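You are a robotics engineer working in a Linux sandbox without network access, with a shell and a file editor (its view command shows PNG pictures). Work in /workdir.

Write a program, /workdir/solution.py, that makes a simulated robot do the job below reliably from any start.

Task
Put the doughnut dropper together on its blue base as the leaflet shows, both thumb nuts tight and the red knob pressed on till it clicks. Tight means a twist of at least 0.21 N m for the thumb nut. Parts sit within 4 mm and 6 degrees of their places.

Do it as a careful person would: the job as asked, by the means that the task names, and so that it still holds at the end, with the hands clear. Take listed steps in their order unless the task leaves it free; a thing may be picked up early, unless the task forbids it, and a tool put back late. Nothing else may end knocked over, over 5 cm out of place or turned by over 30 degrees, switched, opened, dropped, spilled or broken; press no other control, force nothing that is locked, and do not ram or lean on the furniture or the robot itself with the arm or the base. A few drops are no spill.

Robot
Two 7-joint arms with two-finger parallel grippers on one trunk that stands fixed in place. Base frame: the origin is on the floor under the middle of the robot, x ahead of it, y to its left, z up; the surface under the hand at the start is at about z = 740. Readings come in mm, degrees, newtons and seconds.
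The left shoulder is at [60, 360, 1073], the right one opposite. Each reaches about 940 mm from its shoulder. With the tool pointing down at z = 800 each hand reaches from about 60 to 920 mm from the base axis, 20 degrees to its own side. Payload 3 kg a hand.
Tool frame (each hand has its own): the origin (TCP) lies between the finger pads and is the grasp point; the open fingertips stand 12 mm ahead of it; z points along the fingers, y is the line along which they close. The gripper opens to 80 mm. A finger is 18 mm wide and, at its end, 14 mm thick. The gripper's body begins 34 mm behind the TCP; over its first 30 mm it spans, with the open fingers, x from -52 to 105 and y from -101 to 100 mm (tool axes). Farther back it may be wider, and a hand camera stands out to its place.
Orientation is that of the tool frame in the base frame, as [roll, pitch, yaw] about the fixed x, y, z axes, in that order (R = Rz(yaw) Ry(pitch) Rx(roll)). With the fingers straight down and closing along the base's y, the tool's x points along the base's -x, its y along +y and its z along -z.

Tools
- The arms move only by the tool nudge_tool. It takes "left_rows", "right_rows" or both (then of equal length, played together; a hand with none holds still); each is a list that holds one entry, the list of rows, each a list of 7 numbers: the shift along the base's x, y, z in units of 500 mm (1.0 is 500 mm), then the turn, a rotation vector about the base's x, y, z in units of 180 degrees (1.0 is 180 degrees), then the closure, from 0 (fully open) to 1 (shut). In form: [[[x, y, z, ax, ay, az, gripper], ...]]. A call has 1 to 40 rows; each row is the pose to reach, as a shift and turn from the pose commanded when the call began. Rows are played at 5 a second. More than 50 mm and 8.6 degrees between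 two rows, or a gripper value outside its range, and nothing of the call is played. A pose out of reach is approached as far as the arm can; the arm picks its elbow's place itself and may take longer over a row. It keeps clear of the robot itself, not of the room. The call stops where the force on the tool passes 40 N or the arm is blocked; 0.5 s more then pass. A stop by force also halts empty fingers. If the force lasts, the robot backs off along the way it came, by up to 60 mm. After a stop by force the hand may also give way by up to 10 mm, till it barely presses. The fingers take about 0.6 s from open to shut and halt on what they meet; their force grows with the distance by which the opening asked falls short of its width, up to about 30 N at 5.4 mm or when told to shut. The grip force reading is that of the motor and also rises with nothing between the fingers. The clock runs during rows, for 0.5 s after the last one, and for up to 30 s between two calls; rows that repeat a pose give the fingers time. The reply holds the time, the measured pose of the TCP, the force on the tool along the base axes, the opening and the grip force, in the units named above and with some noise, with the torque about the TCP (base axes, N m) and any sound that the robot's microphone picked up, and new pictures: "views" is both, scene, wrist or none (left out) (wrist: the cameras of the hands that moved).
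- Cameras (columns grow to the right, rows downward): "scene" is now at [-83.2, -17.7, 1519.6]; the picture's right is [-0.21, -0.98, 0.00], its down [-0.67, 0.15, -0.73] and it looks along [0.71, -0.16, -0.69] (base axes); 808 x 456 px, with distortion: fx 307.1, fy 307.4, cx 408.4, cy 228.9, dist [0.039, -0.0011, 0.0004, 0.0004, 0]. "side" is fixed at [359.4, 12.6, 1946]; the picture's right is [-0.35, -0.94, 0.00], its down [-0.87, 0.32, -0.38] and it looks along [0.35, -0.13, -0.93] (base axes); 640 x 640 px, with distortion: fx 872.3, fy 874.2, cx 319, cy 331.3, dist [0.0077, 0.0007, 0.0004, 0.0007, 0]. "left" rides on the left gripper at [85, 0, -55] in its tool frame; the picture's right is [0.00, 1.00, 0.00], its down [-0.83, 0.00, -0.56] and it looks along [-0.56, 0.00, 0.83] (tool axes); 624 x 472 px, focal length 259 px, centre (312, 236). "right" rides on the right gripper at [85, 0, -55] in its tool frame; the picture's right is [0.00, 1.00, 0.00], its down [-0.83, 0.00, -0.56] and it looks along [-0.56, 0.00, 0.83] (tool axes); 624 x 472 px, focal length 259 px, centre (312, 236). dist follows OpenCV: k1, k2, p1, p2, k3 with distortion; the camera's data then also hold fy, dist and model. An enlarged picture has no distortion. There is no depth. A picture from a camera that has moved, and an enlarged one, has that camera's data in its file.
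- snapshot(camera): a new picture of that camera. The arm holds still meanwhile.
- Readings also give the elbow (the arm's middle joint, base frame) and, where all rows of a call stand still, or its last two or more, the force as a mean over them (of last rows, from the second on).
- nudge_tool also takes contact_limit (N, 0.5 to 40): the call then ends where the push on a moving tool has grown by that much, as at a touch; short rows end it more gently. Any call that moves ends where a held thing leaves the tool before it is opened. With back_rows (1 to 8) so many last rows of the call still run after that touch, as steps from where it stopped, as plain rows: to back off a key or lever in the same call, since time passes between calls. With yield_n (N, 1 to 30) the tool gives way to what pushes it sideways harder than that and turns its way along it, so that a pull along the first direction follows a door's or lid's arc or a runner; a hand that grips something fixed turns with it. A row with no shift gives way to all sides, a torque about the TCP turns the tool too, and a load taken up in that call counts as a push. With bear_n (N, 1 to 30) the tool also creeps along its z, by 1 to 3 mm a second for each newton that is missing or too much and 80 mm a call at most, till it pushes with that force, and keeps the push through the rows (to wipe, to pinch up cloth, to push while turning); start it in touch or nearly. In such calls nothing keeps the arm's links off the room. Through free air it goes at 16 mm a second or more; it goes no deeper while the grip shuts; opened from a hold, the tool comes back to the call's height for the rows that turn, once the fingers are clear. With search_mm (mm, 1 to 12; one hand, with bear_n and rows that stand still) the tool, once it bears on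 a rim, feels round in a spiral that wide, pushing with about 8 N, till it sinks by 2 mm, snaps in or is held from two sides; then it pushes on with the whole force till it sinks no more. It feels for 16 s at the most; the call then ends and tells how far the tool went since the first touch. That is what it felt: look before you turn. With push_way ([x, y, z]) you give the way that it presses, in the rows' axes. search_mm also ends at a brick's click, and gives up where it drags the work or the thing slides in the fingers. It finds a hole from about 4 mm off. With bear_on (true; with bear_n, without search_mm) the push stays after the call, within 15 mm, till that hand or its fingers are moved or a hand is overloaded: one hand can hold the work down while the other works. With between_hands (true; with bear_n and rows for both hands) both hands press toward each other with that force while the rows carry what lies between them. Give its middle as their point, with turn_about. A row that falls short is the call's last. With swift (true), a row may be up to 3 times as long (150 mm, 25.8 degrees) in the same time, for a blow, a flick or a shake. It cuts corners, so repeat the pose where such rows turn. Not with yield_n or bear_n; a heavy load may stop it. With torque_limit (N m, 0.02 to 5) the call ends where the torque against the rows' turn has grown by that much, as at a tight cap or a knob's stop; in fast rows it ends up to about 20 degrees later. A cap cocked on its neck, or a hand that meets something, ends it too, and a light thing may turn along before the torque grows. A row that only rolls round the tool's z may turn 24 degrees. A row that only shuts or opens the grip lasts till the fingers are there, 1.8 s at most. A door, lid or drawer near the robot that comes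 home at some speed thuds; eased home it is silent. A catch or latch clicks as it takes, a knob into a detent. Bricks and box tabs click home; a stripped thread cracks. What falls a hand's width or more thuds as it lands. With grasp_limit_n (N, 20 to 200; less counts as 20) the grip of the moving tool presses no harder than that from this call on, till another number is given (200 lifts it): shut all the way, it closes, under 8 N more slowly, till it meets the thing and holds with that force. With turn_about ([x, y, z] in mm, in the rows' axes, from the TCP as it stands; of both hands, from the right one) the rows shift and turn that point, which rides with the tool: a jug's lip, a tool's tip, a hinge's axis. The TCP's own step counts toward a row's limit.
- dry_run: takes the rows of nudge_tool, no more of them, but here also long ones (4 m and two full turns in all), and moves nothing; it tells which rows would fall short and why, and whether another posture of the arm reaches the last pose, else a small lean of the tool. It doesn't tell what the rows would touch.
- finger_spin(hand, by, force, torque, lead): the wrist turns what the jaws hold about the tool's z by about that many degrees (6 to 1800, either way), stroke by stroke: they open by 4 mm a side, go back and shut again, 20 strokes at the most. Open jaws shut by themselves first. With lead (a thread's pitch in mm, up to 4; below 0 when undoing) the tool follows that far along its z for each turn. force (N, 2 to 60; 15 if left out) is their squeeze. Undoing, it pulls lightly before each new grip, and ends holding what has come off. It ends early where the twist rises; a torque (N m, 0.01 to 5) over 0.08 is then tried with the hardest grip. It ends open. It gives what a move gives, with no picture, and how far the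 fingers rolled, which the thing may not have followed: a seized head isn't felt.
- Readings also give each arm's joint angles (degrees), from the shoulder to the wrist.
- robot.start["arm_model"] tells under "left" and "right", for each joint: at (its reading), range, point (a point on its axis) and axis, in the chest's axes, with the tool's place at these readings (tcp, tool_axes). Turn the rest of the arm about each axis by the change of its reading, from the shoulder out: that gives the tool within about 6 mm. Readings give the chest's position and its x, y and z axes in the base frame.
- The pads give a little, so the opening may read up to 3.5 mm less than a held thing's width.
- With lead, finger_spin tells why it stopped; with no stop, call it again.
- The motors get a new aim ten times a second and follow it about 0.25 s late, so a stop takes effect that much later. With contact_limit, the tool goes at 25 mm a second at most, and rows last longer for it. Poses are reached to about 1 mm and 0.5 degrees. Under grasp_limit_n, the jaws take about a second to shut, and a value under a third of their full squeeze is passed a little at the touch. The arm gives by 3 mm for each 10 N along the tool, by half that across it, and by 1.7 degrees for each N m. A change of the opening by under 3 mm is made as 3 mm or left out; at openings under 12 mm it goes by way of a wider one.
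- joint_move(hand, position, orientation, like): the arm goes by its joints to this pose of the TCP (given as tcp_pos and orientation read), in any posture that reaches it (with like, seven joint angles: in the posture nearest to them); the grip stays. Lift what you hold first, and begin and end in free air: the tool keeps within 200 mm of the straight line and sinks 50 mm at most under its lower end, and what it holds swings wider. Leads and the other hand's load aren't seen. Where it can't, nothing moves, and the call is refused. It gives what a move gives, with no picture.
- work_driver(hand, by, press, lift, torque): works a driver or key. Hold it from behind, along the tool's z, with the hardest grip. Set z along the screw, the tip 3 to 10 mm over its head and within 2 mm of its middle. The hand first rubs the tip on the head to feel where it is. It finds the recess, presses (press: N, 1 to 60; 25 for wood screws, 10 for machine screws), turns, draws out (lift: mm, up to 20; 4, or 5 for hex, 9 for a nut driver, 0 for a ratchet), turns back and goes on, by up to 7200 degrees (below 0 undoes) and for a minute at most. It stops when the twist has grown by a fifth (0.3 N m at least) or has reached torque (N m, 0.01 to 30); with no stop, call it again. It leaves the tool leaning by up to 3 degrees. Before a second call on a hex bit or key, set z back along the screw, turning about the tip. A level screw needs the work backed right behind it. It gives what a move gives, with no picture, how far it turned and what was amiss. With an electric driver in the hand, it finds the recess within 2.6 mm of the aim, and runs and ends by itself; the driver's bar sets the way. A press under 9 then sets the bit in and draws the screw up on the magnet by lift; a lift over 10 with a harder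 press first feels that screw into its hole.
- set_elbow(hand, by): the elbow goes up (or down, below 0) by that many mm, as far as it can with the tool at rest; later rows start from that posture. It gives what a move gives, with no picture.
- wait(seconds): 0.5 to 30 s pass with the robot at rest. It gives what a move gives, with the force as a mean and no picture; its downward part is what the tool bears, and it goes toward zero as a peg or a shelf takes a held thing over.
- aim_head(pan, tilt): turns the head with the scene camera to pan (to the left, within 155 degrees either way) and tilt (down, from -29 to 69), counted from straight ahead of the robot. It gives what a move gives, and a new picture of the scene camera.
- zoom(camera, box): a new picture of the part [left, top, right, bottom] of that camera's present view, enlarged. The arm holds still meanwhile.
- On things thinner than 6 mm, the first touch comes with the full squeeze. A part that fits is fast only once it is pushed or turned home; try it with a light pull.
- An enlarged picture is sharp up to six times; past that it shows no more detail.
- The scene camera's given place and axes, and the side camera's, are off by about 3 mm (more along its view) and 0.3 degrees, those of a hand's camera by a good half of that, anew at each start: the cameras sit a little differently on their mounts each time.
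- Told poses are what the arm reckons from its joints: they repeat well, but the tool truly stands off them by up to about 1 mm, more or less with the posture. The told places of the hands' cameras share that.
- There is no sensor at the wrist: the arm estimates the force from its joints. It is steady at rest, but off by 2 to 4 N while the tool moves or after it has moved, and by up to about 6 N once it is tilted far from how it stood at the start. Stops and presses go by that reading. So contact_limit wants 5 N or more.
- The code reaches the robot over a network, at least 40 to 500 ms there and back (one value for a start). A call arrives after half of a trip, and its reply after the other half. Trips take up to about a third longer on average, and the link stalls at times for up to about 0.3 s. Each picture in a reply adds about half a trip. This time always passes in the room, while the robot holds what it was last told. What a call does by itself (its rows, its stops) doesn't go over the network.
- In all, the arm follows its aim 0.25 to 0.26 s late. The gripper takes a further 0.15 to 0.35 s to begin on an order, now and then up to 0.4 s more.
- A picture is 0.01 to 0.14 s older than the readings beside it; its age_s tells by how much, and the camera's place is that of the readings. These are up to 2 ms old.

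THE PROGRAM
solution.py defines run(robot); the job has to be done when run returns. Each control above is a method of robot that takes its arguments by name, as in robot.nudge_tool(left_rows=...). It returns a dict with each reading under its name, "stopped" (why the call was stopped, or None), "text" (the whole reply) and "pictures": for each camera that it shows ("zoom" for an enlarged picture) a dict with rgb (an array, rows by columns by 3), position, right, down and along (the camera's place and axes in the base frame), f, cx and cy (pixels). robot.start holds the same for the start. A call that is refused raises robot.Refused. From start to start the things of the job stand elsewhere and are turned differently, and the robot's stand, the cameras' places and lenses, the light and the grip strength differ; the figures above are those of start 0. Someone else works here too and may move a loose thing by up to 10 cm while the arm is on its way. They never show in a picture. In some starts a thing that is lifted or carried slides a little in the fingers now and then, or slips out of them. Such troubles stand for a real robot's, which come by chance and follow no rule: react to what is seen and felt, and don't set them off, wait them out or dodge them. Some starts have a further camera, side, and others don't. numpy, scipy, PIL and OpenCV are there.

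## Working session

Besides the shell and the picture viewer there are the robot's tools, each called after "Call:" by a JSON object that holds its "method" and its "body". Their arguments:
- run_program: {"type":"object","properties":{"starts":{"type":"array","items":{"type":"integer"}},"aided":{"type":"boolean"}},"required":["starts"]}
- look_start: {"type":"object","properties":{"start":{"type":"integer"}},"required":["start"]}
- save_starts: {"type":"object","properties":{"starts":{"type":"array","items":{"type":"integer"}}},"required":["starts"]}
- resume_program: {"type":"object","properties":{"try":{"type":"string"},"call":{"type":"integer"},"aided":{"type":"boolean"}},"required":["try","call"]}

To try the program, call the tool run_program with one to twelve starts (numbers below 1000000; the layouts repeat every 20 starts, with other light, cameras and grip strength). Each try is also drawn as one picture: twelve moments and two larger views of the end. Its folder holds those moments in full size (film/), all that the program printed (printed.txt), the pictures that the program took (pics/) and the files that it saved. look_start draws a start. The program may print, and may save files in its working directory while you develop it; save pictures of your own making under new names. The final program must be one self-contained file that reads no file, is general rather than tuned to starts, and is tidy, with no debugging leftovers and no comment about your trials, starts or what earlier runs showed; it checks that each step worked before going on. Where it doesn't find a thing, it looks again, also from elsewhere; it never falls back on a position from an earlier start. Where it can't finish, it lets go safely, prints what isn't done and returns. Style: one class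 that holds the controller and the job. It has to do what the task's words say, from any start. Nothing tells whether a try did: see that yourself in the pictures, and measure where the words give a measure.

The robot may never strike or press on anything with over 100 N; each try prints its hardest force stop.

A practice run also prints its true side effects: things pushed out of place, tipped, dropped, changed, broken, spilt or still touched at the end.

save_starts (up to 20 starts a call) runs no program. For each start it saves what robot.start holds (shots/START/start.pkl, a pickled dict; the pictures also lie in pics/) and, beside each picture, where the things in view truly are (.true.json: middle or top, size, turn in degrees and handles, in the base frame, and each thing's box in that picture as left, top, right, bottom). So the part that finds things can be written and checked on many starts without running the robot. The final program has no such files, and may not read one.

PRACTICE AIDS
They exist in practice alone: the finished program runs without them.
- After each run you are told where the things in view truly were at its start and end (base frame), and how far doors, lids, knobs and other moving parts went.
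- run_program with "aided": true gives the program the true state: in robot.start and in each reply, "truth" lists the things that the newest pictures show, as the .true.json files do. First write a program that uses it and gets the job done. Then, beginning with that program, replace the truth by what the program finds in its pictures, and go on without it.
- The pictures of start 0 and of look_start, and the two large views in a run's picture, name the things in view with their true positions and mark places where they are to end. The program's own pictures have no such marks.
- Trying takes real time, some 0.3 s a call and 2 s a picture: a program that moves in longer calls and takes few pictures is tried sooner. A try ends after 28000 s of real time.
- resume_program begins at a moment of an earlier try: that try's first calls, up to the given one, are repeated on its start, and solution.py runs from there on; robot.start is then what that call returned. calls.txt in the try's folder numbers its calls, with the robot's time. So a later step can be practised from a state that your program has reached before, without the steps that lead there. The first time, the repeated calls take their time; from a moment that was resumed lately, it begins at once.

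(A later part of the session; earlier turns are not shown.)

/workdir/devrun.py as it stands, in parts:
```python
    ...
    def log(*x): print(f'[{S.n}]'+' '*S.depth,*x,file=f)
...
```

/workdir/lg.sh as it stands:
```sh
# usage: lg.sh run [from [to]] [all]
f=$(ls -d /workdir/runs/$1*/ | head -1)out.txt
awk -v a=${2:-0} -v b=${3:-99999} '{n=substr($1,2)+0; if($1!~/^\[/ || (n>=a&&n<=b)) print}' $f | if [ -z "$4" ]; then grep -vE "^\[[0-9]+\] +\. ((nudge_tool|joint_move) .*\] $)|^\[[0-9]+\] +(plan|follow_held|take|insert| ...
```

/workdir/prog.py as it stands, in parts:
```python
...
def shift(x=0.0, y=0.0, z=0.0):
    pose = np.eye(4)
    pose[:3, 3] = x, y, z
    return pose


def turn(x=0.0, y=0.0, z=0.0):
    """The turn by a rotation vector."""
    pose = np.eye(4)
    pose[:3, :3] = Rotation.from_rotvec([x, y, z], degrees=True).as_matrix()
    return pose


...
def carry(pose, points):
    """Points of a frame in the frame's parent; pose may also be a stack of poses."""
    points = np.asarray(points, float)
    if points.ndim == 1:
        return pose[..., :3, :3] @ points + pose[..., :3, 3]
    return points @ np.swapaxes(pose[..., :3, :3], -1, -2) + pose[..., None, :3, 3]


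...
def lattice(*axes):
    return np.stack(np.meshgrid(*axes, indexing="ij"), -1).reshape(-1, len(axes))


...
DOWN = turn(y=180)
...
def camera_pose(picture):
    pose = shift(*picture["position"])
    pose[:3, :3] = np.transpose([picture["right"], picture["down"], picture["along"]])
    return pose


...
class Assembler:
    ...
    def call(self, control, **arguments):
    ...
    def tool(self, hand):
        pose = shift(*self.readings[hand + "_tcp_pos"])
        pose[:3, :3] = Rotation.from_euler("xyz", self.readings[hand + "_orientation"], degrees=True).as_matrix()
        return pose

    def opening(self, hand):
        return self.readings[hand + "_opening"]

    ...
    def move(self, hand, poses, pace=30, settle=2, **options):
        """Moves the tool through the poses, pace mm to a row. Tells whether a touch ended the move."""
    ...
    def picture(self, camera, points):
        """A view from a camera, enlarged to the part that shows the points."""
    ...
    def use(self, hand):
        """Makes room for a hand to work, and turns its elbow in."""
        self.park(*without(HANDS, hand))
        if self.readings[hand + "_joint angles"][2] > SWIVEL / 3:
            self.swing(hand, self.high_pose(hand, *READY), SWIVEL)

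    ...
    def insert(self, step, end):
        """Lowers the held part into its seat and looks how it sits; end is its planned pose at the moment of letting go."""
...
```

Call:
{"method": "run_program", "body": {"starts": [0,10,12,13,15,17,3,7], "aided": true}}

```text
start 0: the program ran to its end; ended at 4310 s after 944 calls; force stops 0; side effects: none; picture: runs/020_start0/film.png
truly, at the start (base frame, mm): dropper base middle [746.0, -130.0, 807.0], turned -89.0 degrees; drip pan middle [693.0, 160.0, 764.0], turned -89.0 degrees; bridge plate middle [691.0, -385.0, 770.0], turned -89.0 degrees; forming sleeve middle [783.0, -299.0, 774.0], turned -89.0 degrees; batter hopper middle [818.0, 126.0, 795.0], turned -89.0 degrees; dropper plunger middle [810.0, -454.0, 839.0], turned 1.0 degrees; spacer tube middle [734.0, 25.0, 787.0], turned -89.0 degrees; spacer tube middle [794.0, 26.0, 787.0], turned -89.0 degrees; plunger knob middle [784.0, -379.0, 766.0], turned -179.0 degrees; thumb nut middle [669.0, 69.0, 760.0], turned -179.0 degrees; thumb nut middle [670.0, 9.0, 760.0], turned -179.0 degrees
truly, at the end (base frame, mm): dropper base middle [722.0, -154.0, 807.0], turned -112.0 degrees; drip pan middle [723.0, -154.0, 779.0], turned -123.0 degrees; bridge plate middle [722.0, -154.0, 841.0], turned -113.0 degrees; forming sleeve middle [723.0, -154.0, 834.0], turned -52.0 degrees; batter hopper middle [724.0, -154.0, 887.0], turned -141.0 degrees; dropper plunger middle [722.0, -154.0, 898.0], turned 68.0 degrees; spacer tube middle [691.0, -228.0, 802.0], turned -21.0 degrees; spacer tube middle [753.0, -80.0, 802.0], turned -143.0 degrees; plunger knob middle [722.0, -154.0, 989.0], turned -127.0 degrees; thumb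 nut middle [752.0, -80.0, 853.0], turned 157.0 degrees; thumb nut middle [692.0, -228.0, 853.0], turned 170.0 degrees
Trouble in the task to fit the bridge plate: it slipped out of the fingers.
Trouble in the task to tighten the thumb nut: it doesn't get tight.
Trouble in the task to tighten the thumb nut: it doesn't get tight.
Trouble in the task to tighten the thumb nut: it doesn't get tight.
Trouble in the task to tighten the thumb nut: it doesn't get tight.
Trouble in the task to tighten the thumb nut: it doesn't get tight.
Trouble in the task to tighten the thumb nut: it doesn't get tight.
The dropper is put together.

start 10: the program ran to its end; ended at 2907 s after 659 calls; force stops 0; side effects: none; picture: runs/020_start10/film.png
truly, at the start (base frame, mm): dropper base middle [761.0, -125.0, 807.0], turned -89.0 degrees; drip pan middle [707.0, 164.0, 764.0], turned -89.0 degrees; bridge plate middle [706.0, -381.0, 770.0], turned -89.0 degrees; forming sleeve middle [798.0, -295.0, 774.0], turned -89.0 degrees; batter hopper middle [832.0, 131.0, 795.0], turned -89.0 degrees; dropper plunger middle [825.0, -449.0, 839.0], turned 1.0 degrees; spacer tube middle [749.0, 30.0, 787.0], turned -89.0 degrees; spacer tube middle [809.0, 31.0, 787.0], turned -89.0 degrees; plunger knob middle [799.0, -374.0, 766.0], turned -179.0 degrees; thumb nut middle [683.0, 74.0, 760.0], turned -179.0 degrees; thumb nut middle [684.0, 14.0, 760.0], turned -179.0 degrees; doughnut dropper board middle [821.0, -124.0, 762.0], turned -89.0 degrees
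truly, at the end (base frame, mm): dropper base middle [751.0, -110.0, 807.0], turned -87.0 degrees; drip pan middle [752.0, -110.0, 779.0], turned -115.0 degrees; bridge plate middle [752.0, -110.0, 841.0], turned 93.0 degrees; forming sleeve middle [752.0, -110.0, 834.0], turned -41.0 degrees; batter hopper middle [753.0, -110.0, 887.0], turned -144.0 degrees; dropper plunger middle [751.0, -110.0, 898.0], turned 92.0 degrees; spacer tube middle [755.0, -190.0, 802.0], turned 4.0 degrees; spacer tube middle [747.0, -30.0, 802.0], turned -147.0 degrees; plunger knob middle [751.0, -110.0, 989.0], turned -161.0 degrees; thumb nut middle [747.0, -30.0, 853.0], turned 152.0 degrees; thumb nut middle [755.0, -189.0, 853.0], turned -152.0 degrees
Trouble in the task to tighten the thumb nut: it doesn't get tight.
Trouble in the task to tighten the thumb nut: it doesn't get tight.
Trouble in the task to tighten the thumb nut: it doesn't get tight.
The dropper is put together.

start 12: the program ran to its end; ended at 290 s after 111 calls; force stops 0; side effects: none; picture: runs/020_start12/film.png
truly, at the start (base frame, mm): dropper base middle [765.0, -124.0, 807.0], turned -91.0 degrees; drip pan middle [719.0, 166.0, 764.0], turned -91.0 degrees; bridge plate middle [704.0, -378.0, 770.0], turned -91.0 degrees; forming sleeve middle [798.0, -295.0, 774.0], turned -91.0 degrees; batter hopper middle [843.0, 130.0, 795.0], turned -91.0 degrees; dropper plunger middle [821.0, -450.0, 839.0], turned -1.0 degrees; spacer tube middle [757.0, 31.0, 787.0], turned -91.0 degrees; spacer tube middle [817.0, 30.0, 787.0], turned -91.0 degrees; plunger knob middle [797.0, -375.0, 766.0], turned 179.0 degrees; thumb nut middle [692.0, 77.0, 760.0], turned 179.0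 degrees; thumb nut middle [692.0, 17.0, 760.0], turned 179.0 degrees; doughnut dropper board middle [825.0, -125.0, 762.0], turned -91.0 degrees
truly, at the end (base frame, mm): dropper base middle [765.0, -124.0, 807.0], turned -91.0 degrees; drip pan middle [765.0, -125.0, 779.0], turned -33.0 degrees; bridge plate middle [704.0, -378.0, 770.0], turned -91.0 degrees; forming sleeve middle [798.0, -295.0, 774.0], turned -91.0 degrees; batter hopper middle [843.0, 130.0, 795.0], turned -91.0 degrees; dropper plunger middle [821.0, -450.0, 839.0], turned -1.0 degrees; spacer tube middle [764.0, -204.0, 802.0], turned -127.0 degrees; spacer tube middle [766.0, 45.0, 762.0], turned -143.0 degrees; plunger knob middle [797.0, -375.0, 766.0], turned 179.0 degrees; thumb nut middle [692.0, 77.0, 760.0], turned 179.0 degrees; thumb nut middle [692.0, 17.0, 760.0], turned 179.0 degrees
Trouble in the task to fit the spacer tube: it slipped out of the fingers.
Trouble in the task to fit the spacer tube: no hand can get at it.
Trouble in the task to fit the spacer tube: no hand can get at it.
Trouble in the task to fit the spacer tube: no hand can get at it.
Trouble in the task to fit the spacer tube: no hand can get at it.
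Trouble in the task to fit the spacer tube: no hand can get at it.
Trouble in the task to fit the spacer tube: no hand can get at it.
Trouble in the task to fit the spacer tube: no hand can get at it.
Not done: fit the spacer tube, fit the bridge plate, fit the thumb nut, tighten the thumb nut, fit the thumb nut, tighten the thumb nut, fit the forming sleeve, fit the batter hopper, fit the plunger, fit the knob, press the knob home, set the plunger straight, clear the hands

start 13: the program ran to its end; ended at 3797 s after 825 calls; force stops 0; side effects: none; picture: runs/020_start13/film.png
truly, at the start (base frame, mm): dropper base middle [771.0, -122.0, 807.0], turned -90.0 degrees; drip pan middle [723.0, 169.0, 764.0], turned -90.0 degrees; bridge plate middle [712.0, -376.0, 770.0], turned -90.0 degrees; forming sleeve middle [806.0, -292.0, 774.0], turned -90.0 degrees; batter hopper middle [848.0, 133.0, 795.0], turned -90.0 degrees; dropper plunger middle [830.0, -447.0, 839.0], turned 0.0 degrees; spacer tube middle [762.0, 33.0, 787.0], turned -90.0 degrees; spacer tube middle [822.0, 33.0, 787.0], turned -90.0 degrees; plunger knob middle [805.0, -372.0, 766.0], turned 180.0 degrees; thumb nut middle [697.0, 79.0, 760.0], turned 180.0 degrees; thumb nut middle [697.0, 19.0, 760.0], turned 180.0 degrees; doughnut dropper board middle [831.0, -122.0, 762.0], turned -90.0 degrees
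truly, at the end (base frame, mm): dropper base middle [762.0, -117.0, 807.0], turned -96.0 degrees; drip pan middle [763.0, -117.0, 779.0], turned -140.0 degrees; bridge plate middle [763.0, -118.0, 841.0], turned -96.0 degrees; forming sleeve middle [762.0, -117.0, 834.0], turned -36.0 degrees; batter hopper middle [763.0, -118.0, 887.0], turned -128.0 degrees; dropper plunger middle [762.0, -118.0, 898.0], turned 85.0 degrees; spacer tube middle [754.0, -197.0, 802.0], turned -135.0 degrees; spacer tube middle [770.0, -38.0, 802.0], turned -157.0 degrees; plunger knob middle [762.0, -118.0, 989.0], turned -154.0 degrees; thumb nut middle [770.0, -38.0, 853.0], turned 144.0 degrees; thumb nut middle [754.0, -197.0, 853.0], turned -169.0 degrees
Trouble in the task to tighten the thumb nut: it doesn't get tight.
Trouble in the task to tighten the thumb nut: it doesn't get tight.
Trouble in the task to tighten the thumb nut: it doesn't get tight.
Trouble in the task to tighten the thumb nut: it doesn't get tight.
Trouble in the task to tighten the thumb nut: it doesn't get tight.
Trouble in the task to fit the batter hopper: it slipped out of the fingers.
The dropper is put together.

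start 15: the program ran to its end; ended at 405 s after 161 calls; force stops 0; side effects: none; picture: runs/020_start15/film.png
truly, at the start (base frame, mm): dropper base middle [762.0, -127.0, 807.0], turned -91.0 degrees; drip pan middle [716.0, 164.0, 764.0], turned -91.0 degrees; bridge plate middle [701.0, -381.0, 770.0], turned -91.0 degrees; forming sleeve middle [795.0, -297.0, 774.0], turned -91.0 degrees; batter hopper middle [841.0, 127.0, 795.0], turned -91.0 degrees; dropper plunger middle [818.0, -453.0, 839.0], turned -1.0 degrees; spacer tube middle [754.0, 28.0, 787.0], turned -91.0 degrees; spacer tube middle [814.0, 27.0, 787.0], turned -91.0 degrees; plunger knob middle [794.0, -377.0, 766.0], turned 179.0 degrees; thumb nut middle [690.0, 74.0, 760.0], turned 179.0 degrees; thumb nut middle [689.0, 14.0, 760.0], turned 179.0 degrees; doughnut dropper board middle [822.0, -128.0, 762.0], turned -91.0 degrees
truly, at the end (base frame, mm): dropper base middle [762.0, -127.0, 807.0], turned -91.0 degrees; drip pan middle [763.0, -127.0, 779.0], turned -31.0 degrees; bridge plate middle [762.0, -126.0, 841.0], turned -90.0 degrees; forming sleeve middle [795.0, -297.0, 774.0], turned -91.0 degrees; batter hopper middle [841.0, 127.0, 795.0], turned -91.0 degrees; dropper plunger middle [818.0, -453.0, 839.0], turned -1.0 degrees; spacer tube middle [761.0, -207.0, 802.0], turned -1.0 degrees; spacer tube middle [763.0, -47.0, 802.0], turned -137.0 degrees; plunger knob middle [794.0, -377.0, 766.0], turned 179.0 degrees; thumb nut middle [690.0, 74.0, 760.0], turned 179.0 degrees; thumb nut middle [708.0, 0.0, 760.0], turned -171.0 degrees
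Trouble in the task to fit the thumb nut: it slipped out of the fingers.
Trouble in the task to fit the thumb nut: no hand can get at it.
Trouble in the task to fit the thumb nut: no hand can get at it.
Trouble in the task to fit the thumb nut: no hand can get at it.
Trouble in the task to fit the thumb nut: no hand can get at it.
Trouble in the task to fit the thumb nut: no hand can get at it.
Trouble in the task to fit the thumb nut: no hand can get at it.
Trouble in the task to fit the thumb nut: no hand can get at it.
Not done: fit the thumb nut, tighten the thumb nut, fit the thumb nut, tighten the thumb nut, fit the forming sleeve, fit the batter hopper, fit the plunger, fit the knob, press the knob home, set the plunger straight, clear the hands

start 17: the program ran to its end; ended at 2482 s after 624 calls; force stops 0; side effects: none; picture: runs/020_start17/film.png
truly, at the start (base frame, mm): dropper base middle [766.0, -122.0, 807.0], turned -91.0 degrees; drip pan middle [720.0, 168.0, 764.0], turned -91.0 degrees; bridge plate middle [706.0, -377.0, 770.0], turned -91.0 degrees; forming sleeve middle [800.0, -293.0, 774.0], turned -91.0 degrees; batter hopper middle [844.0, 132.0, 795.0], turned -91.0 degrees; dropper plunger middle [823.0, -448.0, 839.0], turned -1.0 degrees; spacer tube middle [758.0, 33.0, 787.0], turned -91.0 degrees; spacer tube middle [818.0, 32.0, 787.0], turned -91.0 degrees; plunger knob middle [799.0, -373.0, 766.0], turned 179.0 degrees; thumb nut middle [694.0, 78.0, 760.0], turned 179.0 degrees; thumb nut middle [693.0, 18.0, 760.0], turned 179.0 degrees; doughnut dropper board middle [826.0, -123.0, 762.0], turned -91.0 degrees
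truly, at the end (base frame, mm): dropper base middle [760.0, -125.0, 807.0], turned -96.0 degrees; drip pan middle [760.0, -126.0, 779.0], turned -39.0 degrees; bridge plate middle [760.0, -126.0, 841.0], turned 84.0 degrees; forming sleeve middle [761.0, -127.0, 834.0], turned -82.0 degrees; batter hopper middle [761.0, -127.0, 887.0], turned -141.0 degrees; dropper plunger middle [760.0, -126.0, 898.0], turned 84.0 degrees; spacer tube middle [751.0, -205.0, 802.0], turned -128.0 degrees; spacer tube middle [768.0, -45.0, 802.0], turned -157.0 degrees; plunger knob middle [760.0, -126.0, 989.0], turned -156.0 degrees; thumb nut middle [768.0, -46.0, 853.0], turned 144.0 degrees; thumb nut middle [751.0, -205.0, 853.0], turned -170.0 degrees
Trouble in the task to tighten the thumb nut: it doesn't get tight.
Trouble in the task to tighten the thumb nut: it doesn't get tight.
Trouble in the task to fit the forming sleeve: the fingers didn't close on it as they should.
The dropper is put together.

start 3: the program ran to its end; ended at 1234 s after 394 calls; force stops 0; side effects: none; picture: runs/020_start3/film.png
truly, at the start (base frame, mm): dropper base middle [772.0, -133.0, 807.0], turned -89.0 degrees; drip pan middle [717.0, 156.0, 764.0], turned -89.0 degrees; bridge plate middle [719.0, -389.0, 770.0], turned -89.0 degrees; forming sleeve middle [810.0, -302.0, 774.0], turned -89.0 degrees; batter hopper middle [843.0, 123.0, 795.0], turned -89.0 degrees; dropper plunger middle [838.0, -457.0, 839.0], turned 1.0 degrees; spacer tube middle [760.0, 22.0, 787.0], turned -89.0 degrees; spacer tube middle [820.0, 23.0, 787.0], turned -89.0 degrees; plunger knob middle [812.0, -382.0, 766.0], turned -179.0 degrees; thumb nut middle [694.0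, 66.0, 760.0], turned -179.0 degrees; thumb nut middle [695.0, 6.0, 760.0], turned -179.0 degrees
truly, at the end (base frame, mm): dropper base middle [771.0, -133.0, 807.0], turned -89.0 degrees; drip pan middle [771.0, -133.0, 779.0], turned -112.0 degrees; bridge plate middle [771.0, -133.0, 841.0], turned -89.0 degrees; forming sleeve middle [772.0, -133.0, 834.0], turned -149.0 degrees; batter hopper middle [773.0, -133.0, 887.0], turned -56.0 degrees; dropper plunger middle [771.0, -133.0, 898.0], turned 91.0 degrees; spacer tube middle [773.0, -213.0, 802.0], turned 10.0 degrees; spacer tube middle [771.0, -53.0, 802.0], turned -149.0 degrees; plunger knob middle [771.0, -133.0, 989.0], turned -148.0 degrees; thumb nut middle [770.0, -53.0, 853.0], turned -32.0 degrees; thumb nut middle [772.0, -213.0, 853.0], turned -153.0 degrees
Trouble in the task to fit the thumb nut: it slipped out of the fingers.
The dropper is put together.

start 7: the program ran to its end; ended at 182 s after 77 calls; force stops 0; side effects: none; picture: runs/020_start7/film.png
truly, at the start (base frame, mm): dropper base middle [775.0, -129.0, 807.0], turned -90.0 degrees; drip pan middle [723.0, 161.0, 764.0], turned -90.0 degrees; bridge plate middle [718.0, -384.0, 770.0], turned -90.0 degrees; forming sleeve middle [811.0, -298.0, 774.0], turned -90.0 degrees; batter hopper middle [848.0, 127.0, 795.0], turned -90.0 degrees; dropper plunger middle [837.0, -453.0, 839.0], turned 0.0 degrees; spacer tube middle [764.0, 26.0, 787.0], turned -90.0 degrees; spacer tube middle [824.0, 27.0, 787.0], turned -90.0 degrees; plunger knob middle [811.0, -378.0, 766.0], turned -180.0 degrees; thumb nut middle [698.0, 71.0, 760.0], turned -180.0 degrees; thumb nut middle [699.0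, 11.0, 760.0], turned -180.0 degrees; doughnut dropper board middle [835.0, -128.0, 762.0], turned -90.0 degrees
truly, at the end (base frame, mm): dropper base middle [775.0, -129.0, 807.0], turned -90.0 degrees; drip pan middle [774.0, -129.0, 779.0], turned -135.0 degrees; bridge plate middle [718.0, -384.0, 770.0], turned -90.0 degrees; forming sleeve middle [811.0, -298.0, 774.0], turned -90.0 degrees; batter hopper middle [848.0, 127.0, 795.0], turned -90.0 degrees; dropper plunger middle [837.0, -453.0, 839.0], turned 0.0 degrees; spacer tube middle [752.0, 34.0, 793.0], turned -105.0 degrees; spacer tube middle [824.0, 27.0, 787.0], turned -90.0 degrees; plunger knob middle [811.0, -378.0, 766.0], turned -180.0 degrees; thumb nut middle [698.0, 71.0, 760.0], turned -180.0 degrees; thumb nut middle [699.0, 11.0, 760.0], turned -180.0 degrees
Trouble in the task to fit the spacer tube: it slipped out of the fingers.
Trouble in the task to fit the spacer tube: no hand can get at it.
Trouble in the task to fit the spacer tube: no hand can get at it.
Trouble in the task to fit the spacer tube: no hand can get at it.
Trouble in the task to fit the spacer tube: no hand can get at it.
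Trouble in the task to fit the spacer tube: no hand can get at it.
Trouble in the task to fit the spacer tube: no hand can get at it.
Trouble in the task to fit the spacer tube: no hand can get at it.
Not done: fit the spacer tube, fit the spacer tube, fit the bridge plate, fit the thumb nut, tighten the thumb nut, fit the thumb nut, tighten the thumb nut, fit the forming sleeve, fit the batter hopper, fit the plunger, fit the knob, press the knob home, set the plunger straight, clear the hands
```

```bash
cd /workdir; for s in 3 17; do grep -E "finger_spin|-> rider|fit thumb nut|tighten|TROUBLE" runs/020_start$s/out.txt | sed -E 's/ q \[.*elb \[[^]]*\]//; s/\{.*\}//; s/ +/ /g; s/the twist at the wrist rose to the torque asked for/ROSE/' | cut -c1-150 | head -62; echo; done
```

```text
[12] fit thumb nut [12] sup 1.0 [699.5 12.2 756.1] tilt 0.0 d err [ 4.5 6.2 -3.9] ttilt 0
[12] fit thumb nut [12] sup 0.99 [697.9 72.1 756.1] tilt 0.0 d err [ 3.9 6.1 -3.9] ttilt 0
[122] fit thumb nut [122] sup 1.0 [695.1 6.1 760.3] tilt 0.0 d [-1.8 0.9 0.3] err [0.1 0.1 0.3] ttilt 0
[128] fit thumb nut [128] sup 0.99 [695.5 5.2 804.7] tilt 0.5 d [ 0.4 -0.2 -0.2] err [ 0.5 0.2 -0.3] ttilt 0
[130] fit thumb nut [130] sup 0.99 [ 773.3 -213. 905.4] tilt 0.3 d [ 0.2 0.1 -1.7] err [ 1.3 0. -0.6] ttilt 0
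[133] fit thumb nut [133] sup 0.98 [ 773.3 -213. 905.5] tilt 0.2 d [-0.1 -0.1 0.1] err [ 1.3 -0. -0.5] ttilt 0
[143] fit thumb nut [143] sup 0.99 [ 773.5 -213. 860.8] tilt 0.1 d [ 0. 0.2 -0.1] err [0.5 0. 0.8] ttilt 0
[143] tighten thumb nut (real 453s)
[146] fit thumb nut [146] sup 1.0 [ 773.4 -213.1 861. ] tilt 0.1 d [0.1 0.1 0.2] err [ 0.4 -0.1 1. ] ttilt 0
[146] -> rider [ 0. -79.9 100.1]
[150] . finger_spin r t 419.9 [ 773.5 -212.7 866.8] o 41.7 F [0.1, 1.2, -1.2] fingers rolled: 1040.0 | strokes: 7
[156] fit thumb nut [156] sup 0.99 [ 773.3 -213.2 857.6] tilt 0.2 d [ 0.1 -0. 0.1] err [ 0.3 -0.2 0.6] ttilt 0
[156] -> rider [ 0.1 -80. 96.6]
[160] . finger_spin r t 502.2 [ 773.3 -213.3 863.4] o 42.3 F [1.8, 0.4, -1.1] fingers rolled: 1030.0 | strokes: 7
[166] fit thumb nut [166] sup 0.99 [ 773.3 -213.5 854.1] tilt 0.1 d [ 0.1 -0. 0.1] err [ 0.3 -0.5 1.1] ttilt 0
[166] -> rider [ 0. -80. 93.1]
[170] . finger_spin r t 547.4 [ 772.9 -213.5 863.5] o 41.7 F [2.1, -0.9, -2.7] fingers rolled: 229.0 | strokes: 4 | stopped: ROSE
[177] fit thumb nut [177] sup 1.0 [ 772.5 -213.3 853.8] tilt 0.2 d [ 0.1 -0.1 -0.1] err [ 0.5 -0.3 0.8] ttilt 0
[177] -> rider [ 0.1 -80.1 92.9]
[181] . finger_spin r t 582.9 [ 772.7 -213.2 863.7] o 43.2 F [1.8, 0.8, -3.3] fingers rolled: 56.0 | strokes: 2 | stopped: ROSE
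[186] fit thumb nut [186] sup 0.99 [ 772.5 -213.7 853.7] tilt 0.2 d [ 0.1 -0.1 -0.2] err [ 0.5 -0.7 0.7] ttilt 0
[186] -> rider [ 0.1 -80.1 92.8]
[188] fit thumb nut [188] sup 1.0 [694.2 65.9 760.2] tilt 0.0 d [-1.1 0.8 0.2] err [ 0.2 -0.1 0.2] ttilt 0
[195] TROUBLE it slipped out of the fingers
[206] fit thumb nut [202, 206] sup 0.89 [675.3 72.3 765.6] tilt 90.0 d [-0. 0. 0.] err [ 0.3 0.3 -0.4] ttilt 90
[206] fit thumb nut [202] sup 0.91 [675.3 72.3 765.5] tilt 90.0 d [-0. 0. -0.1] err [ 0.3 0.3 -0.5] ttilt 90
[206] fit thumb nut [206] sup 0.86 [675.3 72.3 765.6] tilt 90.0 d [ 0. -0. -0.] err [ 0.3 0.3 -0.4] ttilt 90
[208] fit thumb nut [208] sup 0.98 [675.3 72.3 766.1] tilt 90.0 d [0.1 0.1 0.5] err [0.3 0.3 0.1] ttilt 90
[214] fit thumb nut [214] sup 1.0 [675.1 72.5 811. ] tilt 90.1 d [-0.3 0.1 -0. ] err [ 0.1 0.5 -0. ] ttilt 90
[217] fit thumb nut [217] sup 0.98 [772.6 -54.1 905.3] tilt 2.0 d [ 1.6 -0.9 -2. ] err [ 0.6 -0.1 0.3] ttilt 2
[220] fit thumb nut [220] sup 0.98 [772.6 -54.1 905.3] tilt 1.9 d [ 0. 0. -0.] err [-0.4 -0.1 0.3] ttilt 2
[226] fit thumb nut [226] sup 0.99 [770.4 -52.9 860.8] tilt 0.0 d [0.1 0.2 0. ] err [-0.6 0.1 0.8] ttilt 0
[226] tighten thumb nut (real 875s)
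[230] fit thumb nut [230] sup 1.0 [770.9 -53.5 860.9] tilt 0.0 d [ 0. -0. 0.] err [-0.1 -0.5 0.9] ttilt 0
[230] -> rider [ 0. 80. 100.1]
[234] . finger_spin r t 786.5 [770.8 -53.4 867.6] o 42.6 F [-0.6, 0.3, 0.0] fingers rolled: 1030.0 | strokes: 7
[240] fit thumb nut [240] sup 1.0 [770.7 -53.4 857.4] tilt 0.0 d [ 0.1 -0. 0.1] err [ 0.7 -0.4 0.4] ttilt 0
[240] -> rider [ 0.1 80. 96.6]
[244] . finger_spin r t 866.0 [770.6 -53.1 863.6] o 42.9 F [1.6, -1.2, -1.8] fingers rolled: 1030.0 | strokes: 7
[250] fit thumb nut [250] sup 1.0 [770.3 -53.4 853.7] tilt 0.1 d [ 0.1 -0.1 -0.1] err [ 0.3 -0.4 0.7] ttilt 0
[250] -> rider [ 0.1 79.9 92.9]
[254] . finger_spin r t 919.3 [770.8 -52.8 861.9] o 42.6 F [1.0, 1.0, -1.5] fingers rolled: 197.0 | strokes: 5 | stopped: ROSE
[261] fit thumb nut [261] sup 1.0 [770.3 -53.2 853.4] tilt 0.1 d [ 0.2 -0.2 -0.4] err [ 0.3 -0.2 0.4] ttilt 0
[261] -> rider [ 0.2 79.8 92.6]
[265] . finger_spin r t 951.8 [770.8 -52.9 863. ] o 41.7 F [1.3, -0.3, -0.4] fingers rolled: 2.0 | strokes: 2 | stopped: ROSE
[272] fit thumb nut [272] sup 0.99 [770.3 -53.2 853.4] tilt 0.1 d [ 0.1 -0.2 -0.4] err [ 0.3 -0.2 0.4] ttilt 0
[272] -> rider [ 0.1 79.8 92.6]
[372] -> rider [ 2.1 0.3 223.6]
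[380] -> rider [ 2.1 0. 222.6]
[390] -> rider [ -0.8 -0.2 222.6]

[12] fit thumb nut [12] sup 0.99 [695.7 76.5 757.1] tilt 0.0 d err [ 1.7 -1.5 -2.9] ttilt 0
[12] fit thumb nut [12] sup 1.0 [695.1 16. 757.1] tilt 0.0 d err [ 2.1 -2. -2.9] ttilt 0
[132] fit thumb nut [132] sup 1.0 [693.4 18.6 760.9] tilt 0.0 d [-1.3 -0.9 0.3] err [0.4 0.6 0.9] ttilt 0
[138] fit thumb nut [138] sup 0.97 [693.5 18.6 805.6] tilt 0.3 d [ 0.4 -0. -0.3] err [0.5 0.6 0.6] ttilt 0
[140] fit thumb nut [140] sup 0.99 [ 766.6 -202. 905.3] tilt 0.3 d [-0.2 -0.1 -1.6] err [0.6 1. 1.3] ttilt 0
[143] fit thumb nut [143] sup 0.99 [ 766.9 -201.8 905.1] tilt 0.2 d [ 0.3 0.2 -0.2] err [0.9 1.2 1.1] ttilt 0
[151] fit thumb nut [151] sup 0.99 [ 765.5 -202.2 861.6] tilt 0.1 d [-0.9 -0.1 0.9] err [-0.5 -0.2 1.6] ttilt 0
[151] tighten thumb nut (real 464s)
[154] fit thumb nut [154] sup 1.0 [ 765.9 -202.6 861.2] tilt 0.3 d [-0.2 0.2 -0.3] err [-0.1 -0.6 1.2] ttilt 0
[154] -> rider [ -0.1 -79.8 100.6]
[158] . finger_spin r t 407.4 [ 765. -202.5 865.7] o 41.9 F [0.3, 0.3, 1.0] fingers rolled: 1030.0 | strokes: 7
[164] fit thumb nut [164] sup 0.99 [ 765.3 -202.9 857.5] tilt 0.4 d [-0.2 0.2 -0.1] err [0.3 0.1 0.5] ttilt 0
[164] -> rider [ -0.1 -79.8 96.9]
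[168] . finger_spin r t 486.3 [ 765.1 -202.7 862. ] o 42.2 F [0.3, 0.5, 1.3] fingers rolled: 1030.0 | strokes: 7
[174] fit thumb nut [174] sup 0.97 [ 765.5 -202.9 854.1] tilt 0.3 d [-0.2 0.2 0.1] err [0.5 0.1 1.1] ttilt 0
[174] -> rider [ -0.2 -79.9 93.4]
[178] . finger_spin r t 525.2 [ 764.8 -202.1 862.7] o 42.9 F [-0.5, -0.2, 1.1] fingers rolled: 134.0 | strokes: 4 | stopped: ROSE
[185] fit thumb nut [185] sup 0.97 [ 764.6 -203.1 853.8] tilt 0.3 d [-0.1 0.2 0.1] err [ 0.6 -0.1 0.8] ttilt 0
[185] -> rider [ -0.1 -79.8 93.1]
[189] . finger_spin r t 586.4 [ 764. -202.6 862.7] o 42.6 F [0.7, -0.4, 0.1] fingers rolled: 303.0 | strokes: 5 | stopped: ROSE
[196] fit thumb nut [196] sup 0.98 [ 764.2 -203.3 853.5] tilt 0.4 d [-0.2 0.2 -0.1] err [ 0.2 -0.3 0.5] ttilt 0
[196] -> rider [ -0.1 -79.8 92.9]
[200] . finger_spin r t 638.5 [ 763.3 -202.8 864.1] o 42.6 F [0.0, -1.2, -0.2] fingers rolled: 143.0 | strokes: 5 | stopped: ROSE
[207] fit thumb nut [207] sup 0.99 [ 763. -203.5 853.4] tilt 0.4 d [-0.1 0.2 -0.2] err [ 0. -0.5 0.4] ttilt 0
[207] -> rider [ -0.1 -79.8 92.8]
[211] . finger_spin r t 720.1 [ 762.4 -203.9 863.2] o 42.9 F [0.3, 0.3, 1.5] fingers rolled: 479.0 | strokes: 8
[219] fit thumb nut [219] sup 0.98 [ 762.1 -203.9 853.5] tilt 0.4 d [-0.1 0.2 -0.2] err [0.1 0.1 0.5] ttilt 0
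[219] -> rider [ -0.1 -79.9 92.8]
[223] . finger_spin r t 779.0 [ 762.1 -203.6 863.8] o 42.6 F [-1.1, -0.8, 0.2] fingers rolled: 206.0 | strokes: 5 | stopped: ROSE
[230] fit thumb nut [230] sup 0.99 [ 762. -203.9 853.5] tilt 0.4 d [-0.1 0.2 -0.1] err [-0. 0.1 0.5] ttilt 0
[230] -> rider [ -0.1 -79.9 92.9]
[234] . finger_spin r t 853.2 [ 761.4 -204.3 862.3] o 41.9 F [0.9, -0.1, -0.2] fingers rolled: 242.0 | strokes: 7 | stopped: ROSE
[236] TROUBLE it doesn't get tight
[242] fit thumb nut [242] sup 0.99 [695.7 79.9 760.7] tilt 0.0 d [ 0.3 0.1 -0. ] err [1.7 1.9 0.7] ttilt 0
[242] tighten thumb nut (real 1103s)
[246] fit thumb nut [246] sup 0.99 [ 761.3 -204.4 853.3] tilt 0.4 d [-0.2 0.2 -0.3] err [ 0.3 -0.4 0.3] ttilt 0
[246] -> rider [ -0.1 -79.9 92.7]
[250] . finger_spin r t 943.7 [ 760.8 -203.9 862.8] o 42.6 F [-0.3, -0.6, 0.9] fingers rolled: 386.0 | strokes: 8 | stopped: ROSE
[257] fit thumb nut [257] sup 0.98 [ 760.8 -204.5 853.5] tilt 0.3 d [-0.2 0.2 -0.1] err [ 0.8 -0.5 0.5] ttilt 0
[257] -> rider [ -0.1 -79.9 92.9]
[261] . finger_spin r t 1028.4 [ 759.9 -205.4 862.1] o 41.6 F [0.4, 0.0, 0.3] fingers rolled: 564.0 | strokes: 8 | stopped: ROSE
[269] fit thumb nut [269] sup 0.99 [ 759.3 -205.5 853.7] tilt 0.3 d [-0.1 0.2 0.1] err [ 0.3 -0.5 0.7] ttilt 0
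[269] -> rider [ -0.1 -79.9 93.1]
[273] . finger_spin r t 1084.5 [ 758.6 -204.9 863.6] o 41.9 F [0.6, 0.4, 0.8] fingers rolled: 149.0 | strokes: 5 | stopped: ROSE
[280] fit thumb nut [280] sup 0.99 [ 758.5 -205.7 853.6] tilt 0.3 d [-0.2 0.2 -0.1] err [0.5 0.3 0.6] ttilt 0
[280] -> rider [ -0.1 -79.8 92.9]
[284] . finger_spin r t 1155.8 [ 756.7 -206.1 863.7] o 41.6 F [-1.0, -0.9, 0.3] fingers rolled: 567.0 | strokes: 6 | stopped: ROSE
[291] fit thumb nut [291] sup 0.99 [ 756.7 -206.5 853.6] tilt 0.4 d [-0.2 0.3 -0. ] err [ 0.7 -0.5 0.6] ttilt 0
[291] -> rider [ -0.2 -79.8 93. ]
[295] . finger_spin r t 1249.0 [ 753.4 -207.9 865.3] o 41.6 F [0.4, -0.1, 0.2] fingers rolled: 865.0 | strokes: 8 | stopped: ROSE
[302] fit thumb nut [302] sup 0.98 [ 753.7 -207.9 853.7] tilt 0.3 d [-0.1 0.2 0. ] err [0.7 0.1 0.7] ttilt 0
[302] -> rider [ -0.1 -79.9 93. ]
[306] . finger_spin r t 1294.8 [ 752.6 -208.2 863.2] o 41.9 F [0.7, 0.6, 1.7] fingers rolled: 186.0 | strokes: 4 | stopped: ROSE
[313] fit thumb nut [313] sup 0.98 [ 752.7 -208.2 853.4] tilt 0.3 d [-0.1 0.2 -0.2] err [ 0.7 -0.2 0.4] ttilt 0
[313] -> rider [ -0.1 -79.9 92.8]
[317] . finger_spin r t 1334.6 [ 752.6 -207.9 862.3] o 41.9 F [-0.5, 0.3, 0.8] fingers rolled: 61.0 | strokes: 4 | stopped: ROSE
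[322] fit thumb nut [322] sup 0.99 [ 752.7 -208.2 853.5] tilt 0.3 d [-0.2 0.2 -0.1] err [ 0.7 -0.2 0.5] ttilt 0
[322] -> rider [ -0.1 -79.9 92.9]
[324] fit thumb nut [324] sup 1.0 [694.4 78.6 760.9] tilt 0.0 d [-1. -1.2 0.2] err [ 0.4 -0.4 0.9] ttilt 0
[332] fit thumb nut [332] sup 0.97 [694.7 79.5 805.8] tilt 0.3 d [ 0.4 0.6 -0.3] err [0.7 0.5 0.8] ttilt 0
[334] fit thumb nut [334] sup 0.98 [771.2 -49.3 906.3] tilt 0.3 d [-0. 0. 0.] err [0.2 0.7 0.3] ttilt 1
[337] fit thumb nut [337] sup 0.98 [771.2 -49.3 906.3] tilt 0.3 d [-0. -0. 0.] err [1.2 0.7 0.3] ttilt 1
```

```bash
cd /workdir && cat tmp/p1.txt | tail -n +9; tail -n +21 tmp/p2.txt; for s in 7 12 15; do bash lg.sh 020_start$s | grep -B3 -A22 -m1 "TROUBLE" | cut -c1-170; done
```

```text
plunger 93 [  63 -171] hd -30 ['r to 92 c15.7 lean 17,17 z4', 'l to 92 c13.0 lean 7,7 z4', 'l to 92 c13.0 lean 7,7 z4', 'l to 92 c13.0 lean 7,7 z4', 'l to 92 c13.0 lean 7,7 z4'] 58s
plunger 93 [  12 -203] hd 23 ['no hand can get at it'] 0s
plunger 93 [  25 -220] hd 13 ['r to 92 c13.7 lean -7,-7 z4', 'r to 92 c13.0 lean -7,-7 z4', 'r to 92 c13.0 lean -7,-7 z4', 'r to 92 c13.0 lean -7,-7 z4', 'r to 92 c13.0 lean -7,-7 z4'] 144s
plunger 93 [ 103 -198] hd -60 ['no hand can get at it'] 0s
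plunger 93 [  63 -158] hd -157 ['no hand can get at it'] 0s
plunger 93 [ 115 -295] hd 117 ['no hand can get at it'] 0s
plunger 93 [  96 -182] hd -179 ['no hand can get at it'] 0s
plunger 93 [  28 -192] hd 57 ['no hand can get at it'] 0s
spacer tube 90 [51 48] hd 132 ['no hand can get at it'] 1s
spacer tube 90 [57 73] hd 84 ['no hand can get at it'] 1s
spacer tube 90 [ 29 154] hd -47 ['no hand can get at it'] 1s
spacer tube 90 [119 107] hd -49 ['no hand can get at it'] 1s
spacer tube 90 [45 93] hd -89 ['l final c13.9 lean 20,-70 z120'] 5s
spacer tube 90 [ 13 183] hd -71 ['no hand can get at it'] 1s
spacer tube 90 [-54 103] hd -19 ['r final c7.1 lean -20,70 z79'] 1s
spacer tube 90 [10 99] hd -58 ['no hand can get at it'] 1s
bridge plate 0 [ -77 -152] hd 0 ['no hand can get at it'] 0s
bridge plate 0 [ -95 -117] hd 0 ['no hand can get at it'] 0s
bridge plate 0 [ -98 -255] hd 0 ['no hand can get at it'] 0s
bridge plate 0 [-93 -73] hd 0 ['no hand can get at it'] 0s
bridge plate 0 [ 92 -54] hd 0 ['no hand can get at it'] 0s
bridge plate 0 [ -74 -243] hd 0 ['no hand can get at it'] 0s
bridge plate 0 [ -4 -86] hd 0 ['no hand can get at it'] 0s
bridge plate 0 [ -75 -248] hd 0 ['no hand can get at it'] 0s
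knob 180 [  52 -148] hd 127 ['no hand can get at it'] 0s
knob 180 [ -12 -209] hd 57 ['no hand can get at it'] 0s
knob 180 [ 36 -70] hd 164 ['no hand can get at it'] 0s
knob 180 [ 35 -76] hd 21 ['no hand can get at it'] 0s
forming sleeve 82 [  11 -154] hd 158 ['r to 82 c11.9 lean 18,18 z19', 'r final c5.5 lean 52,-30 z106'] 14s
forming sleeve 82 [  82 -136] hd 111 ['r to 82 c9.9 lean 2,2 z19', 'r final c5.4 lean 52,-30 z105'] 17s
forming sleeve 82 [ 51 -58] hd 117 ['no hand can get at it'] 0s
forming sleeve 82 [  14 -141] hd -136 ['r final c8.4 lean -32,50 z125'] 0s
forming sleeve 180 [  63 -162] hd -70 ['no hand can get at it'] 0s
forming sleeve 180 [  27 -176] hd 73 ['no hand can get at it'] 0s
forming sleeve 180 [  38 -169] hd 0 ['no hand can get at it'] 0s
forming sleeve 180 [ -19 -136] hd 18 ['no hand can get at it'] 0s
batter hopper 63 [ 73 159] hd 159 ['r final c3.9 lean -50,20 z172'] 1s
batter hopper 63 [181 202] hd -27 ['no hand can get at it'] 0s
batter hopper 63 [ -7 196] hd 51 ['l final c2.9 lean 33,-30 z173'] 1s
batter hopper 63 [ 19 164] hd 76 ['l final c3.0 lean 33,-30 z172'] 1s
drip pan 0 [-81 269] hd 0 ['l final c0.8 lean 17,17 z37'] 1s
drip pan 0 [-26 292] hd 0 ['l final c1.7 lean 17,17 z38'] 1s
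drip pan 0 [-37 255] hd 0 ['r final c0.9 lean 17,17 z38'] 1s
drip pan 0 [-16 296] hd 0 ['l final c2.2 lean -20,-20 z37'] 1s
[52] -> held change [1.1 0.5 8.8] [-0.6 -0.3 0.1]
[52] -> right final cost 0.82 yaw/lean (60, 9) (30, 9) [763.8 25.3 872.3] [774.1 -209.3 842.8]
[53] . nudge_tool r 15 t 118.8 [763.5 23.8 869.2] o 0.0 F [0.8, 1.4, -0.1] q [26 57 3 63 3 52 -34] stopped in row 1 (right hand): the held thing left the tool; the comman
[53] TROUBLE it slipped out of the fingers
[53] free_hands (real 188s)
[56] survey (real 194s)
[57] fit base [57] sup 0.9 [776.4 -129.2 810.1] tilt 0.0 d [1.8 0.1 0.6] err [1.4 -0.2 3.1] ttilt 0
[57] fit bridge plate [57] sup 0.95 [717.9 -385.6 771.5] tilt 0.0 d [-0. 0.2 0.2] err [-0.1 -1.6 1.5] ttilt 0
[57] fit plunger [57] sup 0.9 [839.8 -457.2 840.3] tilt 0.0 d [-0.4 0.3 0. ] err [2.8 -4.2 1.3] ttilt 0
[57] fit batter hopper [57] sup 0.89 [850.5 128.3 797.2] tilt 0.0 d [-0.3 0.1 0.3] err [2.5 1.3 2.2] ttilt 0
[57] fit spacer tube [57] sup 0.93 [826.7 27.5 788.1] tilt 0.0 d [0.2 0.1 -0. ] err [2.7 0.5 1.1] ttilt 0
[57] fit forming sleeve [57] sup 0.88 [813. -300.4 774.8] tilt 0.0 d [0.1 0.1 0. ] err [2. -2.4 0.8] ttilt 0
[57] fit knob [57] sup 0.79 [812.2 -380.9 767.3] tilt 0.0 d [0.1 0.1 -0. ] err [1.2 -2.9 1.3] ttilt 0
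[57] fit thumb nut [57] sup 0.97 [700. 72.4 761.1] tilt 0.0 d [0.1 0.2 0. ] err [2. 1.4 1.1] ttilt 0
[57] fit thumb nut [57] sup 0.98 [700.2 11.8 761.1] tilt 0.0 d [0.1 0. -0. ] err [1.2 0.8 1.1] ttilt 0
[57] inspect spacer tube (real 196s)
[65] fit spacer tube [60, 65] sup 0.92 [752. 33.6 793.2] tilt 25.7 d [-0. 0. 0.] err [0. -0.4 0.2] ttilt 26
[65] fit spacer tube [60] sup 0.94 [752.3 33.8 792.7] tilt 25.7 d [0.3 0.3 -0.6] err [0.3 -0.2 -0.3] ttilt 26
[65] fit spacer tube [65] sup 0.91 [751.7 33.7 792.7] tilt 25.7 d [-0.3 0.1 -0.5] err [-0.3 -0.3 -0.3] ttilt 26
[65] -> inspect True
[65] mount spacer tube (real 217s)
[65] TROUBLE no hand can get at it
[65] free_hands (real 218s)
[71] survey (real 234s)
[72] fit base [72] sup 0.89 [776.5 -129.2 810.1] tilt 0.0 d [1.9 0. 0.7] err [1.5 -0.2 3.1] ttilt 0
[72] fit bridge plate [72] sup 0.96 [717.8 -385.6 771.5] tilt 0.0 d [-0.1 0.2 0.1] err [-0.2 -1.6 1.5] ttilt 0
[79] fit spacer tube [79] sup 0.99 [816.9 30.2 832. ] tilt 0.5 d [-0.1 -0.2 1. ] err [-0.1 0.2 -0. ] ttilt 1
[79] -> left final cost 1.18 yaw/lean (15, 20) (-61, 20) [815.6 29.8 860.2] [765. -43.3 831.8]
[80] . nudge_tool l 16 t 193.1 [791.5 -4.4 932.9] o 0.0 F [-0.1, -0.4, -2.6] q [25 51 2 65 -6 48 10] heard: thud | stopped in row 8 (left hand): the held thing left the t
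[80] TROUBLE it slipped out of the fingers
[80] free_hands (real 257s)
[83] survey (real 265s)
[84] fit base [84] sup 0.92 [765.8 -123.9 809.5] tilt 0.0 d [1.2 0.7 0.3] err [0.8 0.1 2.5] ttilt 0
[84] fit bridge plate [84] sup 0.94 [705.4 -379.5 770.2] tilt 0.0 d [-0.1 0.2 0.1] err [1.4 -1.5 0.2] ttilt 0
[84] fit plunger [84] sup 0.89 [825.5 -452. 839.4] tilt 0.0 d [0.1 0.1 0. ] err [4.5 -2. 0.4] ttilt 0
[84] fit batter hopper [84] sup 0.88 [843.4 131.3 795.1] tilt 0.0 d [0.1 0. -0.1] err [0.4 1.3 0.1] ttilt 0
[84] fit forming sleeve [84] sup 0.84 [800.8 -295.5 773.5] tilt 0.0 d [0. 0.1 0. ] err [2.8 -0.5 -0.5] ttilt 0
[84] fit knob [84] sup 0.81 [799.5 -376.3 765.9] tilt 0.0 d [-0. 0.1 -0. ] err [2.5 -1.3 -0.1] ttilt 0
[84] fit thumb nut [84] sup 1.0 [692. 17.5 759.9] tilt 0.0 d [0. -0. -0.] err [-0. 0.5 -0.1] ttilt 0
[84] fit thumb nut [84] sup 0.98 [692.5 77.8 759.9] tilt 0.0 d [-0. 0.2 -0. ] err [0.5 0.8 -0.1] ttilt 0
[84] inspect spacer tube (real 267s)
[90] fit spacer tube [87, 90] sup 0.27 [785. 18.8 808.7] tilt 15.7 d [0. -0.1 -0.2] err [19. -26.2 46.7] ttilt 90
[90] fit spacer tube [87] sup 0.09 [785. 18.8 808.7] tilt 15.7 d [0. -0. -0.] err [19. -26.2 46.7] ttilt 90
[90] fit spacer tube [90] sup 0.46 [785. 18.9 808.7] tilt 15.7 d [-0. 0. 0.] err [19. -26.1 46.7] ttilt 90
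[90] -> inspect False
[94] fit spacer tube [94] sup 0.8 [764.3 46.1 763.2] tilt 90.0 d [-26.7 50. -140.4] err [-1.7 1.1 1.2] ttilt 90
[94] inspect spacer tube (real 308s)
[101] fit spacer tube [97, 101] sup 0.93 [765.8 45.1 762. ] tilt 90.0 d [-0. 0. -0.] err [-0.2 0.1 -0. ] ttilt 90
[101] fit spacer tube [97] sup 0.91 [765.8 45.1 761.9] tilt 90.0 d [0. 0. -0.1] err [-0.2 0.1 -0.1] ttilt 90
[101] fit spacer tube [101] sup 0.96 [765.8 45. 761.9] tilt 90.0 d [-0. -0. -0.] err [-0.2 0. -0.1] ttilt 90
[101] -> inspect True
[101] mount spacer tube (real 336s)
[129] fit thumb nut [129] sup 0.99 [689.5 13.7 804.8] tilt 0.3 d [0.4 -0.1 0.6] err [0.5 0.7 -0.2] ttilt 0
[129] -> right final cost 0.0 yaw/lean (-15, 0) (29, 0) [688.6 14. 810.9] [760.8 -206.8 867. ]
[130] . nudge_tool r 14 t 295.3 [719.9 -81.6 885.6] o 0.0 F [-2.2, 0.5, 0.6] q [24 42 -2 85 2 54 18] stopped in row 7 (right hand): the held thing left the tool; the comm
[130] TROUBLE it slipped out of the fingers
[130] free_hands (real 398s)
[133] survey (real 403s)
[134] fit base [134] sup 0.88 [764.4 -126.7 809.1] tilt 0.0 d [2.2 -0.2 -0.2] err [2.4 0.3 2.1] ttilt 0
[134] fit plunger [134] sup 0.86 [822. -453. 838.5] tilt 0.0 d [0. 0. -0.] err [4. -0. -0.5] ttilt 0
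[134] fit batter hopper [134] sup 0.88 [844.2 127.5 794.4] tilt 0.0 d [0.2 0.1 -0.2] err [3.2 0.5 -0.6] ttilt 0
[134] fit forming sleeve [134] sup 0.86 [799. -297.6 772.8] tilt 0.0 d [0.1 0. -0. ] err [4. -0.6 -1.2] ttilt 0
[134] fit knob [134] sup 0.76 [796.7 -377.7 765.3] tilt 0.0 d [-0. -0.2 -0. ] err [2.7 -0.7 -0.7] ttilt 0
[134] fit thumb nut [134] sup 0.98 [692.9 74. 759.2] tilt 0.0 d [0. -0.1 -0. ] err [2.9 0. -0.8] ttilt 0
[134] inspect thumb nut (real 406s)
[140] fit thumb nut [137, 140] sup 0.2 [725.5 -99. 771.2] tilt 52.2 d [0.1 0.4 0.2] err [17.5 -99. 11.2] ttilt 180
[140] fit thumb nut [137] sup 0.24 [725.5 -99. 771.2] tilt 52.2 d [0. 0. 0.] err [17.5 -99. 11.2] ttilt 180
[140] fit thumb nut [140] sup 0.13 [725.5 -99.1 771.2] tilt 52.2 d [-0. -0. -0.] err [17.5 -99.1 11.2] ttilt 180
[140] -> inspect False
[144] fit thumb nut [144] sup 0.94 [709.3 0. 760.2] tilt 180.0 d [-11.2 81.6 -118.8] err [1.3 0. 0.2] ttilt 180
[144] inspect thumb nut (real 460s)
[151] fit thumb nut [147, 151] sup 0.87 [707.6 0.3 760.3] tilt 179.8 d [-0. -0. 0.] err [-0.4 0.3 0.3] ttilt 180
[151] fit thumb nut [147] sup 0.91 [707.6 0.2 760.2] tilt 179.8 d [-0. -0.1 -0.1] err [-0.4 0.2 0.2] ttilt 180
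[151] fit thumb nut [151] sup 0.83 [707.7 0.3 760.3] tilt 179.8 d [0.1 0. 0. ] err [-0.3 0.3 0.3] ttilt 180
[151] -> inspect True
[151] mount thumb nut (real 487s)
[151] TROUBLE no hand can get at it
[151] free_hands (real 487s)
```

```bash
cd /workdir && cat > solution.py <<'E'
import sys; sys.path.insert(0,'/workdir')
import devrun,pickle
from prog import *
def act(a,log):
    a.use('right')
    out=[]
    r=a.call('aim_head',pan=-15,tilt=30); a.cameras['scene']=r['pictures']['scene']
    eye=camera_pose(a.cameras['scene'])[:3,3]
    p=np.array([560,-190,1130.])
    for yaw,lean in ((0,0),(90,0),(180,0),(90,0),(0,0),(-90,0),(0,0),(0,45),(0,0),(0,-45)):
        goal=shift(*p)@turn(z=-15)@turn(y=lean)@turn(z=-yaw)@DOWN
        try: a.move('right',[goal],settle=4)
        except RuntimeError as e: log(e)
        t=a.tool('right')
        v=a.picture('scene',carry(t,lattice([-70,120],[-115,115],[-170,20])))
        out.append((t,v.rgb.astype(np.uint8),v.camera,v.f,v.centre,a.opening('right')))
    pickle.dump(out,open('hand.pkl','wb'))
def run(robot): devrun.run(robot,action=act)
E
```

```text
(no output)
```

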